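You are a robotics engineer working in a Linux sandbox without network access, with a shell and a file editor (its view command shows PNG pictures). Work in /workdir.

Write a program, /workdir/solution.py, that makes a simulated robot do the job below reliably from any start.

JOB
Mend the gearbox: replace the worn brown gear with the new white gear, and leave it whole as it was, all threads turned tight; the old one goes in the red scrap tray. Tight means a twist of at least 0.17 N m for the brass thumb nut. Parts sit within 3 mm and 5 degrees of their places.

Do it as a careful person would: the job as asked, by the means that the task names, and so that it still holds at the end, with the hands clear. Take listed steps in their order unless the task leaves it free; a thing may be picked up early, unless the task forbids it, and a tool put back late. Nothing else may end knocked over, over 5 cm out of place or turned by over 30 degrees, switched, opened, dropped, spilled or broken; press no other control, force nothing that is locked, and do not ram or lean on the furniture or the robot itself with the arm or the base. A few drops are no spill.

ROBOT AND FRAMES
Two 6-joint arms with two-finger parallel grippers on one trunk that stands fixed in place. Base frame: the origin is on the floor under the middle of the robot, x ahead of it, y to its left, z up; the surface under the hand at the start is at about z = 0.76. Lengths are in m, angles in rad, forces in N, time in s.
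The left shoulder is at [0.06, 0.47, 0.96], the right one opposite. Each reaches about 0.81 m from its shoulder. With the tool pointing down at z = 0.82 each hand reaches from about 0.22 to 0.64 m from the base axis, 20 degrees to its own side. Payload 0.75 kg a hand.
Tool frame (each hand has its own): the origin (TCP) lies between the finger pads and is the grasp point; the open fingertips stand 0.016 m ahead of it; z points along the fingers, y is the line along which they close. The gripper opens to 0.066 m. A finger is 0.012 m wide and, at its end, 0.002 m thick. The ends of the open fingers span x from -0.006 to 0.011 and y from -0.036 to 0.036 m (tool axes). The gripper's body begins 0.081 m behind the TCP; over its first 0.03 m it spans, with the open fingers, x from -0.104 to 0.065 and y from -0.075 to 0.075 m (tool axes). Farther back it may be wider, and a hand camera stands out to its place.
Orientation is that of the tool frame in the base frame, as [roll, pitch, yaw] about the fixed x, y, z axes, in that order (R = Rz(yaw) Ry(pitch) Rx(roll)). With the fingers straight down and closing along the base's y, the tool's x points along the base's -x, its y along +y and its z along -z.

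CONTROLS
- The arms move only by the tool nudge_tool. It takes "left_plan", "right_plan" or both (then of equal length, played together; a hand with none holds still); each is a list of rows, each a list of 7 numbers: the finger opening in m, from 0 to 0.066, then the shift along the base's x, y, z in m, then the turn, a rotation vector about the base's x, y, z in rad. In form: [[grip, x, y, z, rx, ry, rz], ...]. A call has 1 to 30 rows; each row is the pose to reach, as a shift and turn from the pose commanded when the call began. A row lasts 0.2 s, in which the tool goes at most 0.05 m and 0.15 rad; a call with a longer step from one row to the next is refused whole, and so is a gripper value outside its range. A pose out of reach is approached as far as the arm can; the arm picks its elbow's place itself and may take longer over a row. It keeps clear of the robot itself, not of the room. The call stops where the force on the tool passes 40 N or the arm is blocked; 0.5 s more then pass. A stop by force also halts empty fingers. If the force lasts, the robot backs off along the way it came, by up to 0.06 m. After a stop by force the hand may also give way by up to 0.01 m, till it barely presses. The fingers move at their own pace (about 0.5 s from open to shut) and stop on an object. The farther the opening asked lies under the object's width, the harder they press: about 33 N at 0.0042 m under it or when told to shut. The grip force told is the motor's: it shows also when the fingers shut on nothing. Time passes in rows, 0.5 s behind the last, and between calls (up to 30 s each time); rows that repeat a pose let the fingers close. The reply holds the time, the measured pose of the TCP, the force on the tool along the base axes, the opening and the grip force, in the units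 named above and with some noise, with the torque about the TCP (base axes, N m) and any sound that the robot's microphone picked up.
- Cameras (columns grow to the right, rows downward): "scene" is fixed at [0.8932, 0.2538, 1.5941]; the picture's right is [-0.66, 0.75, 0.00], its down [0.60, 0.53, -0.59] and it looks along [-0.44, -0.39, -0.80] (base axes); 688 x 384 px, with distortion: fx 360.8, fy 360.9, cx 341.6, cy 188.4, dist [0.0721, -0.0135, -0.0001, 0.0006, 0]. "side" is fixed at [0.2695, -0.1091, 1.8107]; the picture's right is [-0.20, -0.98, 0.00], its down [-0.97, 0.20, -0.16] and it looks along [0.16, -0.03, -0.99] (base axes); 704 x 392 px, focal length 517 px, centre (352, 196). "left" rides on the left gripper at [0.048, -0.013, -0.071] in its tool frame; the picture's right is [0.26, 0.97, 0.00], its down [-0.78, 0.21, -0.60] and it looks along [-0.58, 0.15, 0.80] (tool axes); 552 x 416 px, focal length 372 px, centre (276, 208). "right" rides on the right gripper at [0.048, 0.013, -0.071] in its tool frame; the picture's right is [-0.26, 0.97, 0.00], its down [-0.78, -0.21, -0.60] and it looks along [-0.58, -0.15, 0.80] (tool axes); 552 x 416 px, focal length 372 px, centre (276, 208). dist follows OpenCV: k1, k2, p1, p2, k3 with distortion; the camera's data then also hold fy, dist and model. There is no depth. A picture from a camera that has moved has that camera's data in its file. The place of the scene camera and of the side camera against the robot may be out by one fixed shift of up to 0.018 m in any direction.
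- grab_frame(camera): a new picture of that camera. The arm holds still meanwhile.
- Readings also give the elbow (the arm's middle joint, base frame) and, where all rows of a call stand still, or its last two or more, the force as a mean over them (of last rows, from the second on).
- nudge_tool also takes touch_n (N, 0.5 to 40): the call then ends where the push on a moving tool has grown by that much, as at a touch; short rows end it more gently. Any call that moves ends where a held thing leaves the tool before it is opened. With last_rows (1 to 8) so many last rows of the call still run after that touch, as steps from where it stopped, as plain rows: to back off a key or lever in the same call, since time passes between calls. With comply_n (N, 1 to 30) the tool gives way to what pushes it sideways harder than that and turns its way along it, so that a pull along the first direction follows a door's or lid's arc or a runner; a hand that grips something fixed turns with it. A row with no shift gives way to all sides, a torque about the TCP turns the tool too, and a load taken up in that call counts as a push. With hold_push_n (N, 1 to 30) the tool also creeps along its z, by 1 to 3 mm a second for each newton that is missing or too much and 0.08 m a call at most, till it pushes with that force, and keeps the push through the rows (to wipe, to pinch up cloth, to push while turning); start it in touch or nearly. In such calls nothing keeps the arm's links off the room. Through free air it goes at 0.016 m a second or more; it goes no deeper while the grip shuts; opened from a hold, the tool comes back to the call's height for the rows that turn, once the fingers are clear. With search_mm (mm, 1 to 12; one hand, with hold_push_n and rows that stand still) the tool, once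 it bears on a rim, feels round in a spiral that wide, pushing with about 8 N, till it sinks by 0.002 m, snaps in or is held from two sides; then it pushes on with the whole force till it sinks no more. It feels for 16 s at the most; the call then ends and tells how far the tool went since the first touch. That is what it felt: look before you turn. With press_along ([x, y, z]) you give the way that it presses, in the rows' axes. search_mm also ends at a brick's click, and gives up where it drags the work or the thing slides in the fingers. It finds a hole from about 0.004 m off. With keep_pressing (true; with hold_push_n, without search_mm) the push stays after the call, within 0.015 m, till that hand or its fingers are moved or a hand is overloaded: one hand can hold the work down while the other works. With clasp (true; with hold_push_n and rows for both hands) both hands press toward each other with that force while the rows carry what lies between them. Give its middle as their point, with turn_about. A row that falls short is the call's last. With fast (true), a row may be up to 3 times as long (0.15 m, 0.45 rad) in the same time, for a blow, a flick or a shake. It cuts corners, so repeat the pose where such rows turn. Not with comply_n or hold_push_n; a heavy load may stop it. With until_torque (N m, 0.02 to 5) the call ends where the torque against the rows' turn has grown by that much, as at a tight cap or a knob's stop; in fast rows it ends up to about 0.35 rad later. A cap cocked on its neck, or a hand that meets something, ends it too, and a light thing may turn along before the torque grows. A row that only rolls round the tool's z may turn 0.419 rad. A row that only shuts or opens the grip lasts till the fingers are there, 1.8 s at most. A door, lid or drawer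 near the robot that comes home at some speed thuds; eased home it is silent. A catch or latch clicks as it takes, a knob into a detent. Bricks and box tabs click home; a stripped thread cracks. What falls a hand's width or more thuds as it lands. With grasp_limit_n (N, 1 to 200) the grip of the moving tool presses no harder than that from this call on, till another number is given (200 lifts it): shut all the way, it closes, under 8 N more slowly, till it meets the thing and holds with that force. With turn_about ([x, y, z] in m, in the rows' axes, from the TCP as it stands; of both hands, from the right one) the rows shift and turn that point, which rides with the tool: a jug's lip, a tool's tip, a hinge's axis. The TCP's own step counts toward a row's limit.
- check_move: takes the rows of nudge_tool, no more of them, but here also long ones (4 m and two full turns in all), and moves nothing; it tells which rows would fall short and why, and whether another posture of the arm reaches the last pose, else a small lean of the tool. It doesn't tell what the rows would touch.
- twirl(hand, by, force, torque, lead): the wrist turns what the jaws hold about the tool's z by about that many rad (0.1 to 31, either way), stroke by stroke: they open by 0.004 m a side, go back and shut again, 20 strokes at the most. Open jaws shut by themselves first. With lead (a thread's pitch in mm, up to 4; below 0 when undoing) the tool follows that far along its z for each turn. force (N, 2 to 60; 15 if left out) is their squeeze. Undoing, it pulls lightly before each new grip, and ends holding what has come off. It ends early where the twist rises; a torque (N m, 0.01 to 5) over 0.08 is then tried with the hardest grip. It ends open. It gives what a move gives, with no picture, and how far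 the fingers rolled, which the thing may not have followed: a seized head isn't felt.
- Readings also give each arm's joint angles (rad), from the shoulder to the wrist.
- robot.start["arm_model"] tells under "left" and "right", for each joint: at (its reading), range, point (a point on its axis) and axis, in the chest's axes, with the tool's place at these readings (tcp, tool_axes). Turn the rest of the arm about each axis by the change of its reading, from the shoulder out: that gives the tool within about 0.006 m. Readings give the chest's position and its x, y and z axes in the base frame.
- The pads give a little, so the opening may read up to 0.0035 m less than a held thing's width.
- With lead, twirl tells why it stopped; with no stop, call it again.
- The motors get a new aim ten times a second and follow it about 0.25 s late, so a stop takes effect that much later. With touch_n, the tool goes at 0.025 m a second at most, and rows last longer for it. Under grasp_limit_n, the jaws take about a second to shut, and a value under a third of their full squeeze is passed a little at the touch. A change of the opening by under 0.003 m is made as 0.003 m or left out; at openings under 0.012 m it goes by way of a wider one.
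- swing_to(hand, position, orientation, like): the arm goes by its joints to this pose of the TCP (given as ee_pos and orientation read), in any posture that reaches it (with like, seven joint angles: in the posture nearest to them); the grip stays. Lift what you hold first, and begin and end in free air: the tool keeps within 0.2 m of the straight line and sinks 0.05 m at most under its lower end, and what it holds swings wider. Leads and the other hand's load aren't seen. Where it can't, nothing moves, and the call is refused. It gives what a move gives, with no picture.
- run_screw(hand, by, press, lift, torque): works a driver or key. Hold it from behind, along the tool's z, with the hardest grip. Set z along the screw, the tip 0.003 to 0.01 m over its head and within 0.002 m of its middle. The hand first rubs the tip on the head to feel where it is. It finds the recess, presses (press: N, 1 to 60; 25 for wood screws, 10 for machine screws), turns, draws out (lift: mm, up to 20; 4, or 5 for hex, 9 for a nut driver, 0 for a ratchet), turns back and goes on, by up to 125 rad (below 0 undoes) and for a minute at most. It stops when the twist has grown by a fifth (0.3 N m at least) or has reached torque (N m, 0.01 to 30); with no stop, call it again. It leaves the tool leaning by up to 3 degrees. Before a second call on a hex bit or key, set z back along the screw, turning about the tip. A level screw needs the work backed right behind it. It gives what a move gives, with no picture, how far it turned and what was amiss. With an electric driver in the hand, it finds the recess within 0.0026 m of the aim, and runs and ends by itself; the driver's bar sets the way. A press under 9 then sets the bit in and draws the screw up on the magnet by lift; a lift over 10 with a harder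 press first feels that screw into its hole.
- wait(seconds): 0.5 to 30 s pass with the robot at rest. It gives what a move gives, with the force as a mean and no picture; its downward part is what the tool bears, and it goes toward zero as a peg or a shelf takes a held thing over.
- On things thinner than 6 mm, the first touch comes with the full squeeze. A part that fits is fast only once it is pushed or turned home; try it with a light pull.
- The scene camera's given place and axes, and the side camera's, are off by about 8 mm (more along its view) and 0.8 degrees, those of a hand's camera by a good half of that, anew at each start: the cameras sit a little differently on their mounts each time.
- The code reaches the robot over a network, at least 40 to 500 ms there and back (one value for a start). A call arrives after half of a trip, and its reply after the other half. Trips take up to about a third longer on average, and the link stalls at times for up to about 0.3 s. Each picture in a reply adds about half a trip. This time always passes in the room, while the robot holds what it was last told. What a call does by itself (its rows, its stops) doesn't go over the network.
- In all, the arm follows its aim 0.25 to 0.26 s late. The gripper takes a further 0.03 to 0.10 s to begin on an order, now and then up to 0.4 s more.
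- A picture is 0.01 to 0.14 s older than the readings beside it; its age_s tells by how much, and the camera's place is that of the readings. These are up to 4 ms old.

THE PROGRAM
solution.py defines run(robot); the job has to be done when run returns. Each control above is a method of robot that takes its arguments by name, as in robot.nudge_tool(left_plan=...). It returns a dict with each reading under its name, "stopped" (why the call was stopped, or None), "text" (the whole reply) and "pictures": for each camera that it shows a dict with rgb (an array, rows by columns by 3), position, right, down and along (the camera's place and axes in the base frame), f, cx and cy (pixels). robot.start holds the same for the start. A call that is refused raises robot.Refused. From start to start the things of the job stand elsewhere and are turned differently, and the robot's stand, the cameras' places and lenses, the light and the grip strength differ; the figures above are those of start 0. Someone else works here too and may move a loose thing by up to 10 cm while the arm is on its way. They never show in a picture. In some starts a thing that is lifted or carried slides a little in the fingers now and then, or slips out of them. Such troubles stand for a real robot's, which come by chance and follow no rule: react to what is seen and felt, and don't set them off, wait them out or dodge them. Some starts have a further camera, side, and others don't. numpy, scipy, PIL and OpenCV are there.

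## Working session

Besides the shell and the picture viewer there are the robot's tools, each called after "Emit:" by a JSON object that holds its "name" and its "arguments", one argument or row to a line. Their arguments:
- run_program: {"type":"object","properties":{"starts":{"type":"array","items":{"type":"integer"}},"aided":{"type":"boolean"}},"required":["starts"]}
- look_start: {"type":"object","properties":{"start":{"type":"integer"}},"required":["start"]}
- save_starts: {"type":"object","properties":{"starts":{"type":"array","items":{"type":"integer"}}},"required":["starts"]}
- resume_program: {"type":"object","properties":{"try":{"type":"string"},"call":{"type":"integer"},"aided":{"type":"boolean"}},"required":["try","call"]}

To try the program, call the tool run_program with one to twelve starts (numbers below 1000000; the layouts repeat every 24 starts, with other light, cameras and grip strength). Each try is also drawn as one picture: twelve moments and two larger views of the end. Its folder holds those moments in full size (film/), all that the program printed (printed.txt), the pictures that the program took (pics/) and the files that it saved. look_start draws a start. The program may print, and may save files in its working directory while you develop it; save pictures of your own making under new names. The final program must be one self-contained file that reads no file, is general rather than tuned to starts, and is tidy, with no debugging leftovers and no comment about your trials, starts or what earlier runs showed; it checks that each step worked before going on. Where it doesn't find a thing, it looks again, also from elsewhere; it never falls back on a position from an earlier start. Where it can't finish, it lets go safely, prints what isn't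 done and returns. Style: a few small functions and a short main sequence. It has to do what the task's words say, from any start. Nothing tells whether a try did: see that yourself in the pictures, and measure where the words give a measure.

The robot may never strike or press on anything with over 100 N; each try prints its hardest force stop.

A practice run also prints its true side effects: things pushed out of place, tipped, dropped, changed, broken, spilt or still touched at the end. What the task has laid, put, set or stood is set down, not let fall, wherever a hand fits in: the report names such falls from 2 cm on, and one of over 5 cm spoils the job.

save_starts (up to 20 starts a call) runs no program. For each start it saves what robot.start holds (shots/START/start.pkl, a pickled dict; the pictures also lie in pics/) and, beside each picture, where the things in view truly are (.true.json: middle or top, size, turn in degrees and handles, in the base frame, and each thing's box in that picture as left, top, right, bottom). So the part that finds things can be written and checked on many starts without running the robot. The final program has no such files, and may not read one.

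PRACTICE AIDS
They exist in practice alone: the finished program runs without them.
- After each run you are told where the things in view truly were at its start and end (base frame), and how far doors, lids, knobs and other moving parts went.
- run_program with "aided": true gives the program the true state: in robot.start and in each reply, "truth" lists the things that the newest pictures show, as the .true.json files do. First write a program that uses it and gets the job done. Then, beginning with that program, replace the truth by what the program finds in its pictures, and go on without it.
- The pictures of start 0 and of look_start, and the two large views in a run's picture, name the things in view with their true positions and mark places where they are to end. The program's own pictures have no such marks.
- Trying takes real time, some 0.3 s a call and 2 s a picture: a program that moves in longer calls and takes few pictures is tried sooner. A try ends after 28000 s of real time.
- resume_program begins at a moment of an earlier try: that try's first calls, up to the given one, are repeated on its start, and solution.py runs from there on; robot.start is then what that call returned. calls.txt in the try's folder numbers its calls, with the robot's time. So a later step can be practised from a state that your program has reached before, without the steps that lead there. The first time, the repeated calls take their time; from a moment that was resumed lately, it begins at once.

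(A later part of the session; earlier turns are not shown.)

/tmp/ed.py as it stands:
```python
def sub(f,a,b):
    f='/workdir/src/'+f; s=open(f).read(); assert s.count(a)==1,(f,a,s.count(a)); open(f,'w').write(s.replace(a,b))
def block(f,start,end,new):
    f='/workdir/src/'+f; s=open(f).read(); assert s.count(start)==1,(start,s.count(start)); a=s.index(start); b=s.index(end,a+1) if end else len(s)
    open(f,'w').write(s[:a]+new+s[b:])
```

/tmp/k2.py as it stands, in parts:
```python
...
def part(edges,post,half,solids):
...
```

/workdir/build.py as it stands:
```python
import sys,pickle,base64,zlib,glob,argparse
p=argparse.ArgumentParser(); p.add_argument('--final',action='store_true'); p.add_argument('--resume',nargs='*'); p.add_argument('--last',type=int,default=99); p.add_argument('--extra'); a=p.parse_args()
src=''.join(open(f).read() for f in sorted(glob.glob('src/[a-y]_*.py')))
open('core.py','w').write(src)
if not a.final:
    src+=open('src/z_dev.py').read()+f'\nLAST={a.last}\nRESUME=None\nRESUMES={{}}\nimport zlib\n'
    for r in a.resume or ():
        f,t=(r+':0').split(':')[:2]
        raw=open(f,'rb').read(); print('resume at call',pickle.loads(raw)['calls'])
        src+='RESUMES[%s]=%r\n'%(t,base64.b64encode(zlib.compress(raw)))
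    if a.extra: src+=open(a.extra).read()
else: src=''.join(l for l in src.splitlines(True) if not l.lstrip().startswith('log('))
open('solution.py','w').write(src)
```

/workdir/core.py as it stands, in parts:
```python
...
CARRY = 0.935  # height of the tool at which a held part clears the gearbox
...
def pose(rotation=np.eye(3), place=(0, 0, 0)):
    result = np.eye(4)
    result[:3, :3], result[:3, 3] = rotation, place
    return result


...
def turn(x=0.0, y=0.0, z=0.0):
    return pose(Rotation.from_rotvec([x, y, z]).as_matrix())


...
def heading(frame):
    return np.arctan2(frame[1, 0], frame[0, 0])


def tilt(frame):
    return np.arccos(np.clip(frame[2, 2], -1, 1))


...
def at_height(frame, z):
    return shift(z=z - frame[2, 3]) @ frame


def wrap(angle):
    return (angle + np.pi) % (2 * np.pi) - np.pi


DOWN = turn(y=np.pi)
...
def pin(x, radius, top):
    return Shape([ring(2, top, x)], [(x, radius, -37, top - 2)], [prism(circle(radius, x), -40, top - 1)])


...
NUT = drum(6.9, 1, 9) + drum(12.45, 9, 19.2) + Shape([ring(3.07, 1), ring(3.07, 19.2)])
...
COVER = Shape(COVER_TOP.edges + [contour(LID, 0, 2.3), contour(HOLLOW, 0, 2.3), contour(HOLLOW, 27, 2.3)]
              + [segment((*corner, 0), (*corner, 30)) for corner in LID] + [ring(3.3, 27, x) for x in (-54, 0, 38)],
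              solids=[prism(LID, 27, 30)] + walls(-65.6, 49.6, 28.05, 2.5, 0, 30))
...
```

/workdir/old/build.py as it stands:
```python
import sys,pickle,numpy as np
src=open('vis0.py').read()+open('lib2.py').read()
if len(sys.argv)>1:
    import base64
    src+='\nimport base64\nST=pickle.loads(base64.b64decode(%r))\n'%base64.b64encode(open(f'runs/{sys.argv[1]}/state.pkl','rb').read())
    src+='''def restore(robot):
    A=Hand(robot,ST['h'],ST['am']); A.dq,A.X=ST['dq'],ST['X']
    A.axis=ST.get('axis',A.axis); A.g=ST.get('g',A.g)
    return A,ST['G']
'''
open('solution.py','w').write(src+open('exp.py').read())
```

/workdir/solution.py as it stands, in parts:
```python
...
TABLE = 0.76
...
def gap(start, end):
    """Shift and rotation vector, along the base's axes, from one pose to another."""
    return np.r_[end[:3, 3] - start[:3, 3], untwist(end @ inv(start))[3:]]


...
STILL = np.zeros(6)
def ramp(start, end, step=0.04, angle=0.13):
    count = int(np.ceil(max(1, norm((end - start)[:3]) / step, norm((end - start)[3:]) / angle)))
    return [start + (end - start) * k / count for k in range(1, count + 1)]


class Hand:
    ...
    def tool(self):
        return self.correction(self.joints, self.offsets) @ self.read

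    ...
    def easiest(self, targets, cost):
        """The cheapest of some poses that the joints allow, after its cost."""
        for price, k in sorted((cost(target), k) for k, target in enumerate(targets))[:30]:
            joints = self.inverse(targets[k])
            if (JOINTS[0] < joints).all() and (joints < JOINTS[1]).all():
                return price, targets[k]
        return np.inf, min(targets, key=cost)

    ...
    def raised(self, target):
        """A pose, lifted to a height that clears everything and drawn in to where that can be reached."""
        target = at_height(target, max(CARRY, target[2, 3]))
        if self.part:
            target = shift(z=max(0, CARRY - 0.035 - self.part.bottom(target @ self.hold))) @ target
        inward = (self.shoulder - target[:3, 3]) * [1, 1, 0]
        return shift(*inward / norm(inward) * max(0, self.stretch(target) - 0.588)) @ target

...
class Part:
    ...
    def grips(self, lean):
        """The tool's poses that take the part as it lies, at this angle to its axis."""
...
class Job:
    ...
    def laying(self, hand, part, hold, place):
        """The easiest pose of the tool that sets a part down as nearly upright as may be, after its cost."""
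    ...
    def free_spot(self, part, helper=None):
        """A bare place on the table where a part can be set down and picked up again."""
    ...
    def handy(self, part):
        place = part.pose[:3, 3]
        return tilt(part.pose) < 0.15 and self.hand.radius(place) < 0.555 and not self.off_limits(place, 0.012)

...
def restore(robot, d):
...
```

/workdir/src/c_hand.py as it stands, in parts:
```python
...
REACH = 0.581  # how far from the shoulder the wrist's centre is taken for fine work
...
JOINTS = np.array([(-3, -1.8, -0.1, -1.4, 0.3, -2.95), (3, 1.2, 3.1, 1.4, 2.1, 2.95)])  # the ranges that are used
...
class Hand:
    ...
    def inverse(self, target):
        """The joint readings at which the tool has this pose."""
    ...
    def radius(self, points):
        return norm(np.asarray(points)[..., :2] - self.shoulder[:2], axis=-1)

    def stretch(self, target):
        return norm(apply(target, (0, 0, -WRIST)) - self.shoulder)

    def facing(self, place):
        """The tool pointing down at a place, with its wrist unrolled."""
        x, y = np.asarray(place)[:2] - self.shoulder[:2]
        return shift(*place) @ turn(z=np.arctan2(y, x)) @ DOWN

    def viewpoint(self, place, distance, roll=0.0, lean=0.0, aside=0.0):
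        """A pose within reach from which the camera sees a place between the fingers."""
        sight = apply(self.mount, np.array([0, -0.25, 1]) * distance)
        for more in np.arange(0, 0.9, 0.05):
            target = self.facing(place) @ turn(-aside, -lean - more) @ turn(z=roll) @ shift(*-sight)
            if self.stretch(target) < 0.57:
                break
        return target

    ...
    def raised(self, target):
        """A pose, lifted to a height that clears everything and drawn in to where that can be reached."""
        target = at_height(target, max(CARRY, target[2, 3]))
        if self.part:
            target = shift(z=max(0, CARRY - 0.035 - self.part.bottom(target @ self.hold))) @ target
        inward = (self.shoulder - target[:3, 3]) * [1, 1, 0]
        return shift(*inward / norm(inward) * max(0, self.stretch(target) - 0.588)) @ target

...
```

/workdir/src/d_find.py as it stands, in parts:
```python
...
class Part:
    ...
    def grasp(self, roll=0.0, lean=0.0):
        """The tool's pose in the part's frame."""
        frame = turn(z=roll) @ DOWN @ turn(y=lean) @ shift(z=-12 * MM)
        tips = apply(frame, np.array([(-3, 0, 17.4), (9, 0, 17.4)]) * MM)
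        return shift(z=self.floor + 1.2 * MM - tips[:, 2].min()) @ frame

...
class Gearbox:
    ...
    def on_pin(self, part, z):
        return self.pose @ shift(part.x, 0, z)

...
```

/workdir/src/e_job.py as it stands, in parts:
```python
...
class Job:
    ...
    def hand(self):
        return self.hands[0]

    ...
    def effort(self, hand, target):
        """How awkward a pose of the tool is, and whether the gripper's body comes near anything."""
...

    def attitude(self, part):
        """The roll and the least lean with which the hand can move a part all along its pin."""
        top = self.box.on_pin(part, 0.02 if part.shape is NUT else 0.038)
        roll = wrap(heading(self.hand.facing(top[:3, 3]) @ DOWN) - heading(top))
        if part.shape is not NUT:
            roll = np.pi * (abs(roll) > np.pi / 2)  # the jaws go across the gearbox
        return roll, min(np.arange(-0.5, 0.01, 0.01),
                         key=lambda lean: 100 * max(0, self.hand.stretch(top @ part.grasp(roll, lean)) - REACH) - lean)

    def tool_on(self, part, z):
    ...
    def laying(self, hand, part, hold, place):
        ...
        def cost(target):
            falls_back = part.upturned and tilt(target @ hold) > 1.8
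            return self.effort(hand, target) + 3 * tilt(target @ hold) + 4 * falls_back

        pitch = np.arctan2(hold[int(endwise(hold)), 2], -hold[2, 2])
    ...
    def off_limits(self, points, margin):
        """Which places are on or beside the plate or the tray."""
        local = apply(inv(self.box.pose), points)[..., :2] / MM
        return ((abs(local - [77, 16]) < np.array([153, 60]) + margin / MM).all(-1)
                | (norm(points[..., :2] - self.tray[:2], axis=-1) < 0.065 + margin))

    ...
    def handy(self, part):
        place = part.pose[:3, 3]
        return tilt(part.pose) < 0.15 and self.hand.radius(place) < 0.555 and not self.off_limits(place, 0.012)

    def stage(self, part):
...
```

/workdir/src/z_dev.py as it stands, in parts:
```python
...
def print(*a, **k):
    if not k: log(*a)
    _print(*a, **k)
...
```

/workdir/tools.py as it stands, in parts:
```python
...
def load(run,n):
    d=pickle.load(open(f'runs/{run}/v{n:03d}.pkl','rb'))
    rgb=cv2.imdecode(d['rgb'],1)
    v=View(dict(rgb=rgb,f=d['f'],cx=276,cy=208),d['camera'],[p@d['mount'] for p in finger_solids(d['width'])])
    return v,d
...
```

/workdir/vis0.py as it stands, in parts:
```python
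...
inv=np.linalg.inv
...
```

```bash
cd /workdir; s=91; grep -n -E "STEP|Setback|PLAN|FOUND|DROP" runs/040_start$s/log.txt | tail -22 | cut -c1-200; tail -90 runs/040_start$s/log.txt | cut -c1-200 | head -70
```

```text
273:[137 p43 t256] STEP 3 take_off thumb nut real 421 cpu 22
341:[207 p57 t390] STEP 4 take_off cover real 622 cpu 25
361:[226 p64 t428] STEP 5 toss cover real 675 cpu 26
374:[238 p68 t450] DROP [458. 358. 950.]
375:[239 p68 t451] Setback: the cover slipped out of the fingers
385:[251 p72 t483]    FOUND cover [503.53 320.18 794.98] tilt 180 G [-168.93   17.15  -46.22]
388:[251 p72 t483]    PLAN 6.12 left tilt 180 42.6275753144305 [ 32.74  28.74 117.22 -70.13  46.22 131.83]
407:[272 p78 t545] Setback: the left arm doesn't get where it should
410:[276 p78 t550] Setback: the left arm doesn't get where it should
413:[280 p78 t554] Setback: the left arm doesn't get where it should
416:[284 p78 t558] Setback: the left arm doesn't get where it should
419:[288 p78 t563] Setback: the left arm doesn't get where it should
422:[292 p78 t567] Setback: the left arm doesn't get where it should
425:[296 p78 t571] Setback: the left arm doesn't get where it should
439:[299 p78 t575] Setback: the left arm doesn't get where it should
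444:[304 p78 t580] Setback: the left arm doesn't get where it should
449:[309 p78 t586] Setback: the left arm doesn't get where it should
454:[314 p78 t591] Setback: the left arm doesn't get where it should
459:[319 p78 t597] Setback: the left arm doesn't get where it should
464:[324 p78 t603] Setback: the left arm doesn't get where it should
469:[329 p78 t609] Setback: the left arm doesn't get where it should
474:[334 p78 t615] Setback: the left arm doesn't get where it should
[251 p72 t483]    FOUND cover [503.53 320.18 794.98] tilt 180 G [-168.93   17.15  -46.22]
[251 p72 t483]   spot cover [425. 613. 760.]
[251 p72 t483]   spot cover [266. 100. 760.]
[251 p72 t483]    PLAN 6.12 left tilt 180 42.6275753144305 [ 32.74  28.74 117.22 -70.13  46.22 131.83]
[254 p73 t508]       track COVER 0.72 at [503.8 321.1 794.1] tilt 179.8 yaw -45.7
[255 p73 t511]     settle miss [ 0.6 -1.5 -1.4] l W [451.9 358.4 811.9] z[27.9 27. ] F[ 1.7 -0.5  1.8] w36.1
[256 p74 t511]       track COVER 0.87 at [503.9 321.6 794.7] tilt 179.4 yaw -45.5
[257 p74 t514]     settle miss [-0.3 -1.4 -0.8] l W [451.  359.  813.1] z[27.4 26.3] F[ 1.1 -1.8  2.9] w36.1
[258 p75 t514]       track COVER 0.86 at [503.1 320.4 795. ] tilt 179.1 yaw -45.4
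[259 p75 t517]     line miss [-0.1 -1.7  2.4] l W [460.8 367.6 800.2] z[27.2 26.6] F[-5.9  1.9  4. ] w36.1
[260 p75 t519]     line miss [ 1.5 -1.6  1.9] l W [462.3 367.7 799.7] z[27.4 26.5] F[-3.7 -0.1  3.8] w36.1
[261 p75 t520]     grip l W [462.3 368.7 799.1] z[27.3 26.7] F[-2.9  1.   4.2] w1.7 ff 32.6
[262 p76 t520]       fit COVER 0.65 at [505.  320.3 795.1] tilt 179.3 yaw -46.3
[262 p76 t520]     hold [  5.38 -64.46   0.8 ] tilt [38.65 -0.05]
[263 p76 t523]     line miss [ 0.6 -0.7 -0.3] l W [462.8 367.9 818.8] z[27.3 26.7] F[ 1.2 -1.5 -7.4] w1.7
[266 p77 t534]       fit COVER 0.64 at [438.  616.6 821. ] tilt 106.6 yaw -61.9
[266 p77 t534]     hold [  5.92 -64.51   2.58] tilt [33.98 -0.03]
[267 p77 t537]     line miss [ 0.8 -0.5  2.9] l W [412.3 678.9 790. ] z[-33.  -18.4] F[-11.   -6.6  10.5] w1.7
[268 p77 t539]     send {'hold_push_n': 1, 'press_along': [0, 0, -1]} l W [412.3 678.8 790.1] z[-33.  -18.5] F[ 0.1 -0.6  2.7] w1.7 M[ 0.02  0.1  -0.05] q6 0.02
[269 p77 t540]     grip l W [412.6 678.7 790. ] z[-32.9 -18.7] F[-9.1 -5.7  3.6] w65.5 ff 0.1
[270 p77 t544]     line miss [1.9 1.6 0.7] l W [437.5 693.4 820.8] z[-32.7 -18.6] F[-14.6  -9.2   1.8] w65.5
[271 p78 t544]       track COVER 0.35 at [436.2 616.  793.4] tilt 1.7 yaw -60.9
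[272 p78 t545] Setback: the left arm doesn't get where it should
[273 p78 t546]     grip l W [436.6 692.6 911.7] z[-33.5 -19. ] F[ 1.5  1.6 -4.5] w65.5 ff 0.0
[274 p78 t548]     line miss [-23.4 -13.6 -29.4] l W [436.6 692.3 911.9] z[-33.5 -19.1] F[-4.3 -2.5  0.3] w65.5
[276 p78 t550] Setback: the left arm doesn't get where it should
[277 p78 t551]     grip l W [435.4 691.5 911.7] z[-33.7 -19.3] F[16.9 10.8 -1.7] w65.5 ff 0.1
[278 p78 t552]     line miss [-24.1 -13.6 -30. ] l W [434.9 691.3 911.1] z[-33.8 -19.3] F[-17.   -9.9  -1.4] w65.5
[280 p78 t554] Setback: the left arm doesn't get where it should
[281 p78 t555]     grip l W [434.6 691.1 911.8] z[-33.9 -19.4] F[ 8.7  6.1 -1.1] w65.5 ff 0.1
[282 p78 t556]     line miss [-23.7 -13.6 -30.2] l W [434.6 691.  910.8] z[-33.7 -19.7] F[-11.2  -6.9  -1.2] w65.5
[284 p78 t558] Setback: the left arm doesn't get where it should
[285 p78 t559]     grip l W [433.  690.3 911.9] z[-33.8 -19.7] F[18.1 10.9 -0.3] w65.5 ff 0.1
[286 p78 t561]     line miss [-23.2 -13.5 -28.4] l W [433.4 690.6 912.7] z[-33.8 -19.7] F[-15.   -8.6  -1.7] w65.5
[288 p78 t563] Setback: the left arm doesn't get where it should
[289 p78 t564]     grip l W [433.1 690.7 912.6] z[-33.8 -19.7] F[17.   8.6 -0.8] w65.5 ff 0.0
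[290 p78 t565]     line miss [-23.1 -13.5 -30. ] l W [433.6 691.  911.8] z[-33.6 -19.7] F[1.9 1.3 0. ] w65.5
[292 p78 t567] Setback: the left arm doesn't get where it should
[293 p78 t568]     grip l W [432.3 690.1 913.7] z[-34.  -19.9] F[16.1  8.4 -0.4] w65.5 ff 0.2
[294 p78 t569]     line miss [-23.2 -13.7 -29.7] l W [432.8 690.3 913.1] z[-33.8 -19.8] F[-3.7 -1.4 -1. ] w65.5
[296 p78 t571] Setback: the left arm doesn't get where it should
[296 p78 t571] Traceback (most recent call last):
  File "solution.py", line 1763, in run
    (job.attempt if hasattr(job, 'attempt') else lambda f, *a: f(*a))(step, *parts)
    ~~~~~~~~~~~~~~~~~~~~~~~~~~~~~~~~~~~~~~~~~~~~~~~~~~~~~~~~~~~~~~~~~^^^^^^^^^^^^^^
  File "solution.py", line 1793, in attempt
    return _attempt(s, step, *parts)
  File "solution.py", line 1609, in attempt
    raise Unfinished(reason)
<run_path>.Unfinished: the left arm doesn't get where it should

[296 p78 t571] FAILED in step 5 Unfinished("the left arm doesn't get where it should")
[297 p78 t572]     grip l W [431.8 689.2 915.1] z[-33.9 -19.8] F[16.8 10.5 -1.6] w65.5 ff 0.1
[298 p78 t574]     line miss [-23.7 -14.  -29.1] l W [431.8 689.  915.1] z[-33.9 -19.9] F[-8.7 -4.2  0.9] w65.5
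[299 p78 t575] Setback: the left arm doesn't get where it should
[300 p78 t576]     grip l W [430.2 688.  913.7] z[-34.1 -20.1] F[18.5 11.2 -1. ] w65.5 ff 0.1
[301 p78 t577]     line miss [-22.8 -13.9 -29.6] l W [431.3 688.2 913. ] z[-33.8 -20.2] F[-14.   -8.    0.1] w65.5
[302 p78 t578]     grip l W [431.3 688.2 913.1] z[-33.8 -20.2] F[-12.9  -8.7  -0.9] w65.5 ff 0.1
[303 p78 t579]     line miss [-23.6 -13.9 -29.4] l W [431.3 688.4 912.8] z[-34.  -20.2] F[-17.1  -9.7  -0.7] w65.5
[304 p78 t580] Setback: the left arm doesn't get where it should
[305 p78 t581]     grip l W [431.4 688.4 912.8] z[-33.9 -20.2] F[ 6.2  4.5 -0.2] w65.5 ff 0.0
[306 p78 t582]     line miss [-22.9 -14.1 -29.5] l W [432.2 688.4 912.4] z[-33.9 -20.2] F[-11.3  -6.6  -0.3] w65.5
[307 p78 t584]     grip l W [432.5 688.7 911.9] z[-33.8 -20.1] F[-4.1 -1.6 -0.8] w65.5 ff 0.0
[308 p78 t585]     line miss [-22.8 -13.6 -30.6] l W [433.3 689.1 910.4] z[-33.8 -20.3] F[-8.1 -5.6  0.5] w65.5
[309 p78 t586] Setback: the left arm doesn't get where it should
[310 p78 t587]     grip l W [433.1 689.  910.9] z[-33.8 -20.3] F[-4.4 -2.9 -1.6] w65.5 ff 0.1
[311 p78 t588]     line miss [-22.5 -13.6 -30.4] l W [434.2 689.6 909.5] z[-33.5 -20.2] F[6.1 4.  1.3] w65.5
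[312 p78 t589]     grip l W [434.2 689.6 909.4] z[-33.5 -20.2] F[5.7 2.5 0.7] w65.5 ff 0.0
[313 p78 t590]     line miss [-23.3 -14.3 -29.5] l W [434.3 689.4 909.1] z[-33.5 -20.2] F[-17.   -9.   -0.8] w65.5
[314 p78 t591] Setback: the left arm doesn't get where it should
```

```bash
cd /workdir; python - <<'E'
import pickle,numpy as np
np.set_printoptions(precision=2,suppress=True,linewidth=170)
M=pickle.load(open('runs/040_start91/moves.pkl','rb'))
for m in M[-20:-12]: print(m['call'],m['q0'],m['want'],m['q1'])
print(M[-1]['model']['range'])
E
sed -n 270,280p runs/040_start91/calls.txt | cut -c1-300; sed -n 292,298p runs/040_start80/calls.txt | cut -c1-300
```

```text
277 [-0.53  0.91  0.78 -0.07  2.19 -0.01] [-0.53  1.07  0.37 -0.07  2.44 -0.01] [-0.53  0.91  0.78 -0.07  2.19 -0.01]
281 [-0.53  0.91  0.78 -0.07  2.2  -0.  ] [-0.53  1.07  0.38 -0.07  2.44 -0.  ] [-0.53  0.91  0.79 -0.07  2.19 -0.  ]
285 [-0.53  0.91  0.8  -0.07  2.19 -0.  ] [-0.53  1.16  0.2  -0.07  2.53 -0.  ] [-0.53  0.9   0.79 -0.07  2.19 -0.  ]
289 [-0.53  0.9   0.8  -0.07  2.19 -0.  ] [-0.53  1.16  0.2  -0.07  2.53 -0.  ] [-0.53  0.9   0.8  -0.07  2.19  0.  ]
293 [-0.53  0.9   0.8  -0.07  2.2   0.  ] [-0.53  1.16  0.2  -0.07  2.54  0.  ] [-0.53  0.9   0.8  -0.07  2.19  0.01]
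297 [-0.53  0.89  0.81 -0.07  2.19  0.01] [-0.53  1.25  0.   -0.07  2.64  0.01] [-0.53  0.89  0.81 -0.06  2.19  0.01]
300 [-0.53  0.89  0.82 -0.06  2.19  0.01] [-0.53  1.25  0.01 -0.06  2.64  0.01] [-0.53  0.89  0.82 -0.06  2.19  0.01]
302 [-0.53  0.89  0.82 -0.06  2.19  0.01] [-0.53  1.25  0.01 -0.06  2.63  0.01] [-0.53  0.9   0.81 -0.06  2.19  0.01]
[[-3.05433, 3.05433], [-1.81514, 1.22173], [0.0, 0.0], [0.03491, 3.10669], [-3.05433, 3.05433], [-1.8326, 2.19911], [-3.05433, 3.05433]]
270 543.7 s nudge_tool
271 543.9 s grab_frame
272 545.4 s nudge_tool
273 546.5 s nudge_tool
274 547.9 s nudge_tool
275 548.8 s nudge_tool
276 549.7 s nudge_tool
277 550.8 s nudge_tool
278 552.1 s nudge_tool
279 553.0 s nudge_tool
280 554.0 s nudge_tool
292 696.1 s nudge_tool
293 696.5 s grab_frame
294 708.5 s nudge_tool
295 710.9 s nudge_tool
296 712.1 s nudge_tool
297 715.8 s nudge_tool
298 721.1 s nudge_tool
```

```bash
cd /workdir; cp -r src old/src_040; cat > /tmp/e1.py <<'E'
import sys; sys.path.insert(0,'/tmp')
from ed import sub
sub('src/c_hand.py','''        """A pose, lifted to a height that clears everything and drawn in to where that can be reached."""
        target = at_height(target, max(CARRY, target[2, 3]))
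''','''        """A pose, lifted to a height that clears everything, and straightened and drawn in till it can be reached."""
        target = at_height(target, max(CARRY, target[2, 3]))
        for _ in range(8):
            if target[2, 2] > -0.96 and self.inverse(target)[4] > JOINTS[1, 4]:
                target = target @ turn(*np.cross((0, 0, 1), -target[2, :3]) / 5)
''')
sub('src/e_job.py','''    def attitude(self, part):
        """The roll and the least lean with which the hand can move a part all along its pin."""
        top = self.box.on_pin(part, 0.02 if part.shape is NUT else 0.038)
        roll = wrap(heading(self.hand.facing(top[:3, 3]) @ DOWN) - heading(top))
        if part.shape is not NUT:
            roll = np.pi * (abs(roll) > np.pi / 2)  # the jaws go across the gearbox
        return roll, min(np.arange(-0.5, 0.01, 0.01),
                         key=lambda lean: 100 * max(0, self.hand.stretch(top @ part.grasp(roll, lean)) - REACH) - lean)
''','''    def roll_on(self, part):
        """The roll with which a part is held on its pin. But for a nut, the jaws go across the gearbox."""
        roll = self.hand.bearing(self.box.on_pin(part, 0))
        return roll if part.shape is NUT else np.pi * (abs(roll) > np.pi / 2)

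    def attitude(self, part):
        """The roll and the least lean with which the hand can move a part all along its pin."""
        top, roll = self.box.on_pin(part, 0.02 if part.shape is NUT else 0.038), self.roll_on(part)
        return roll, min(np.arange(-0.5, 0.01, 0.01),
                         key=lambda lean: 100 * max(0, self.hand.stretch(top @ part.grasp(roll, lean)) - REACH) - lean)

    def wring(self, part, frame):
        """How far the wrist has to roll to fetch a part from this pose. Only the cover has a right way round."""
        return abs(wrap(self.hand.bearing(frame) - self.roll_on(part))) if part.shape is COVER else 0
''')
sub('src/c_hand.py','''    def viewpoint(self''','''    def bearing(self, frame):
        """The way that the arm points when it reaches for a frame, as a heading in that frame."""
        x, y = frame[:2, 3] - self.shoulder[:2]
        return wrap(np.arctan2(y, x) - heading(frame))

    def viewpoint(self''')
sub('src/e_job.py','''            falls_back = part.upturned and tilt(target @ hold) > 1.8
            return self.effort(hand, target) + 3 * tilt(target @ hold) + 4 * falls_back
''','''            laid = target @ hold
            falls_back = part.upturned and tilt(laid) > 1.8
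            return self.effort(hand, target) + 3 * tilt(laid) + 4 * falls_back + 2 * max(0, self.wring(part, laid) - 2)
''')
sub('src/e_job.py','''        return tilt(part.pose) < 0.15 and self.hand.radius(place) < 0.555 and not self.off_limits(place, 0.012)
''','''        return (tilt(part.pose) < 0.15 and self.wring(part, part.pose) < 2.7 and self.hand.radius(place) < 0.555
                and not self.off_limits(place, 0.012))
''')
E
python /tmp/e1.py; python build.py --extra drop5.py; cat tools.py | head -40; ls /tmp/*.py | head -80
```

```text
import pickle,cv2,numpy as np
from core import *
np.set_printoptions(precision=2,suppress=True,linewidth=170)
def load(run,n):
    d=pickle.load(open(f'runs/{run}/v{n:03d}.pkl','rb'))
    rgb=cv2.imdecode(d['rgb'],1)
    v=View(dict(rgb=rgb,f=d['f'],cx=276,cy=208),d['camera'],[p@d['mount'] for p in finger_solids(d['width'])])
    return v,d
def zoom(v,shape,P,size=60,k=6,dots=True,centre=None):
    c=v.pixel(apply(inv(v.camera)@P,np.array([centre if centre is not None else (0,0,0.01)])))[0].astype(int)
    pad=np.pad(v.rgb,((200,200),(200,200),(0,0)))
    im=pad[c[1]-size+200:c[1]+size+200,c[0]-size+200:c[0]+size+200,::-1]
    im=cv2.resize(im,None,fx=k,fy=k,interpolation=cv2.INTER_CUBIC)
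    if dots:
        pts,spot,normal=v.edges(shape,inv(v.camera)@P)
        found,trust=v.nearest_edges(spot,normal,2)
        good=(abs(((found-spot)*normal).sum(1))<0.8)&(trust>0.3)
        for u,g in zip(spot,good): cv2.circle(im,tuple((((u-c+size+.5)*k-.5)*16).astype(int)),24,(0,200,0) if g else (255,0,255),-1,cv2.LINE_AA,4)
    return im
def grid(ims,cols,out='v/a.png'):
    ims=list(ims)
    while len(ims)%cols: ims.append(np.zeros_like(ims[0]))
    cv2.imwrite(out,np.vstack([np.hstack(ims[i:i+cols]) for i in range(0,len(ims),cols)]))
/tmp/after.py
/tmp/b1.py
/tmp/bz.py
/tmp/c1.py
/tmp/cov.py
/tmp/cover_tilt.py
/tmp/cv.py
/tmp/e1.py
/tmp/e2.py
/tmp/e3.py
/tmp/e4.py
/tmp/e5.py
/tmp/e6.py
/tmp/ed.py
/tmp/exp.py
/tmp/f1.py
/tmp/f2.py
/tmp/f3.py
/tmp/g.py
/tmp/g1.py
/tmp/g2.py
/tmp/g3.py
/tmp/h.py
/tmp/h1.py
/tmp/k1.py
/tmp/k2.py
/tmp/k3.py
/tmp/k4.py
/tmp/l1.py
/tmp/lastseen.py
/tmp/lay2.py
/tmp/lift.py
/tmp/m1.py
/tmp/mont.py
/tmp/mv.py
/tmp/mv2.py
/tmp/mv3.py
/tmp/n.py
/tmp/nl.py
/tmp/nuts.py
/tmp/nz.py
/tmp/o1.py
/tmp/plate.py
/tmp/r1.py
/tmp/rel.py
/tmp/s1.py
/tmp/s2.py
/tmp/seen.py
/tmp/summ.py
/tmp/summ2.py
/tmp/t1.py
/tmp/t2.py
/tmp/t3.py
/tmp/t4.py
/tmp/t5.py
/tmp/t6.py
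/tmp/t7.py
/tmp/th.py
/tmp/total.py
/tmp/u1.py
/tmp/u2.py
/tmp/u3.py
/tmp/u4.py
/tmp/u5.py
/tmp/x1.py
/tmp/x_tight.py
/tmp/y1.py
/tmp/yaw.py
/tmp/z1.py
/tmp/z2.pyTraceback (most recent call last):
  File "/tmp/e1.py", line 3, in <module>
    sub('src/c_hand.py','''        """A pose, lifted to a height that clears everything and drawn in to where that can be reached."""
    ~~~^^^^^^^^^^^^^^^^^^^^^^^^^^^^^^^^^^^^^^^^^^^^^^^^^^^^^^^^^^^^^^^^^^^^^^^^^^^^^^^^^^^^^^^^^^^^^^^^^^^^^^^^^^^^^^^^^^^^^^^^^^^^^^
            target = at_height(target, max(CARRY, target[2, 3]))
            ^^^^^^^^^^^^^^^^^^^^^^^^^^^^^^^^^^^^^^^^^^^^^^^^^^^^
    ...<4 lines>...
                    target = target @ turn(*np.cross((0, 0, 1), -target[2, :3]) / 5)
                    ^^^^^^^^^^^^^^^^^^^^^^^^^^^^^^^^^^^^^^^^^^^^^^^^^^^^^^^^^^^^^^^^
    ''')
    ^^^^
  File "/tmp/ed.py", line 2, in sub
    f='/workdir/src/'+f; s=open(f).read(); assert s.count(a)==1,(f,a,s.count(a)); open(f,'w').write(s.replace(a,b))
                           ~~~~^^^
FileNotFoundError: [Errno 2] No such file or directory: '/workdir/src/src/c_hand.py'
```

```bash
cd /workdir; sed -i "s#'src/#'#" /tmp/e1.py; python /tmp/e1.py; python build.py --extra drop5.py; cat > /tmp/chk.py <<'E'
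import sys,pickle,time; sys.path.insert(0,'/workdir')
import os; os.chdir('/tmp')
import numpy as np, solution as S
from solution import *
class R:
    Refused=KeyError
def job_of(run,k,v):
    d=pickle.load(open(f'/workdir/runs/{run}/state{k:02d}.pkl','rb'))
    rep=pickle.load(open(f'/workdir/runs/{run}/v{v:03d}.pkl','rb'))['reply']
    r=R(); r.start=dict(rep)
    return restore(r,d)
for run,k,v in (('040_start80',6,82),('040_start82',6,86)):
    job=job_of(run,k,v); part=job.box.cover; hand=job.hand
    print(run,'wring',job.wring(part,part.pose),'handy',job.handy(part),'bearing old', wrap(heading(hand.facing(job.box.pose[:3,3])@DOWN)-heading(job.box.pose)), hand.bearing(job.box.pose))
    t=time.time(); options=[]
    for hand in job.hands:
        spot, pains = job.free_spot(part, None if hand is job.hand else hand), job.pains(hand, part)
        for lean in np.arange(-0.6, 0.61, 0.15):
            if part.grips(lean):
                cost, target = hand.easiest(part.grips(lean), pains)
                end,lay = job.laying(hand, part, inv(target) @ part.pose, spot)
                options.append((cost + end + abs(lean), hand, target, lay))
    c,hand,target,lay=min(options,key=lambda o:o[0]); laid=lay@inv(target)@part.pose
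    print(c,hand.side,hand.inverse(target),hand.inverse(lay),'wring after',job.wring(part,laid),time.time()-t)
    print(' later grip',job.hand.inverse(laid@part.grasp(*job.attitude(part))))
job=job_of('040_start91',5,78); hand=job.hand
print(hand.joints, hand.tool[:3,3], np.degrees(np.pi-tilt(hand.tool)))
hi=hand.raised(hand.tool); print(hand.inverse(hi),hi[:3,3],np.degrees(np.pi-tilt(hi)))
for row in ramp(STILL,gap(hand.tool,hi)):
    T=hand.tool.copy(); T[:3,3]+=row[:3]; T[:3,:3]=turn(*row[3:])[:3,:3]@T[:3,:3]; print('  ',hand.inverse(T))
# which usual poses would be straightened
for p in [(x,y,TABLE) for x in (0.3,0.42,0.54,0.6) for y in (0,0.3,0.6)]:
    for d,l in ((0.33,-0.2),(0.27,0),(0.36,0),(0.15,0)):
        T=hand.viewpoint(p,d,lean=l); H=hand.raised(T)
        if abs(tilt(H)-tilt(T))>1e-6: print('changed',p,d,l,hand.inverse(T)[4])
E
python /tmp/chk.py
```

```text
040_start80 wring 3.114392202279147 handy False bearing old 2.1184357354804995 2.1184357354804995
0.19648932076004355 right [-0.24  0.41  2.   -0.02  0.76  0.07] [-0.21  0.42  1.97 -0.01  0.79 -1.23] wring after 1.878868554403235 3.349761724472046
 later grip [-0.22  0.41  1.97 -0.01  0.79  1.91]
040_start82 wring 3.118666808533129 handy False bearing old 2.1540390655805073 2.1540390655805073
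0.19170866157703473 right [-0.25  0.29  2.22  0.06  0.62  0.06] [-0.18  0.27  2.23  0.06  0.62 -1.19] wring after 1.9131841757598975 1.1139717102050781
 later grip [-0.18  0.27  2.23  0.06  0.62  1.95]
[-0.53  1.01  0.88 -0.07  1.96 -0.01] [0.44 0.69 0.82] 41.03097449491177
[-0.53  0.77  0.91 -0.07  2.05 -0.01] [0.44 0.69 0.94] 33.50841754958016
   [-0.53  0.92  0.92 -0.07  1.98 -0.01]
   [-0.53  0.83  0.93 -0.07  2.   -0.01]
   [-0.53  0.77  0.91 -0.07  2.05 -0.01]
```

```bash
cd /workdir; python build.py --final; awk 'length>120' solution.py; grep -n -E "log\(|pickle|open\(|truth|print\(" solution.py; python -m pyflakes solution.py 2>/dev/null; python -c "import solution"; wc -l solution.py; cp solution.py old/final_041.py
```

```text
803:        return np.log(red / green), (green - blue) / np.maximum(red - blue, 1)
840:    blueness = np.log(chart.layers[..., 2] / chart.layers[..., 0])
990:    for size, middle in sorted(zip(sizes[:, 4], middles.tolist()), key=lambda patch: abs(np.log(patch[0] / 400)))[:4]:
1147:    def in_the_open(self, place):
1242:            if share > 0.52 or share > 0.4 and self.in_the_open(first[:3, 3]):
1620:                print(f"Setback: {reason}")
1639:        print("The gearbox is mended.")
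1642:        print(f"Stopped because {reason}. Not done: {', '.join(names)}.")
1644 solution.py
```

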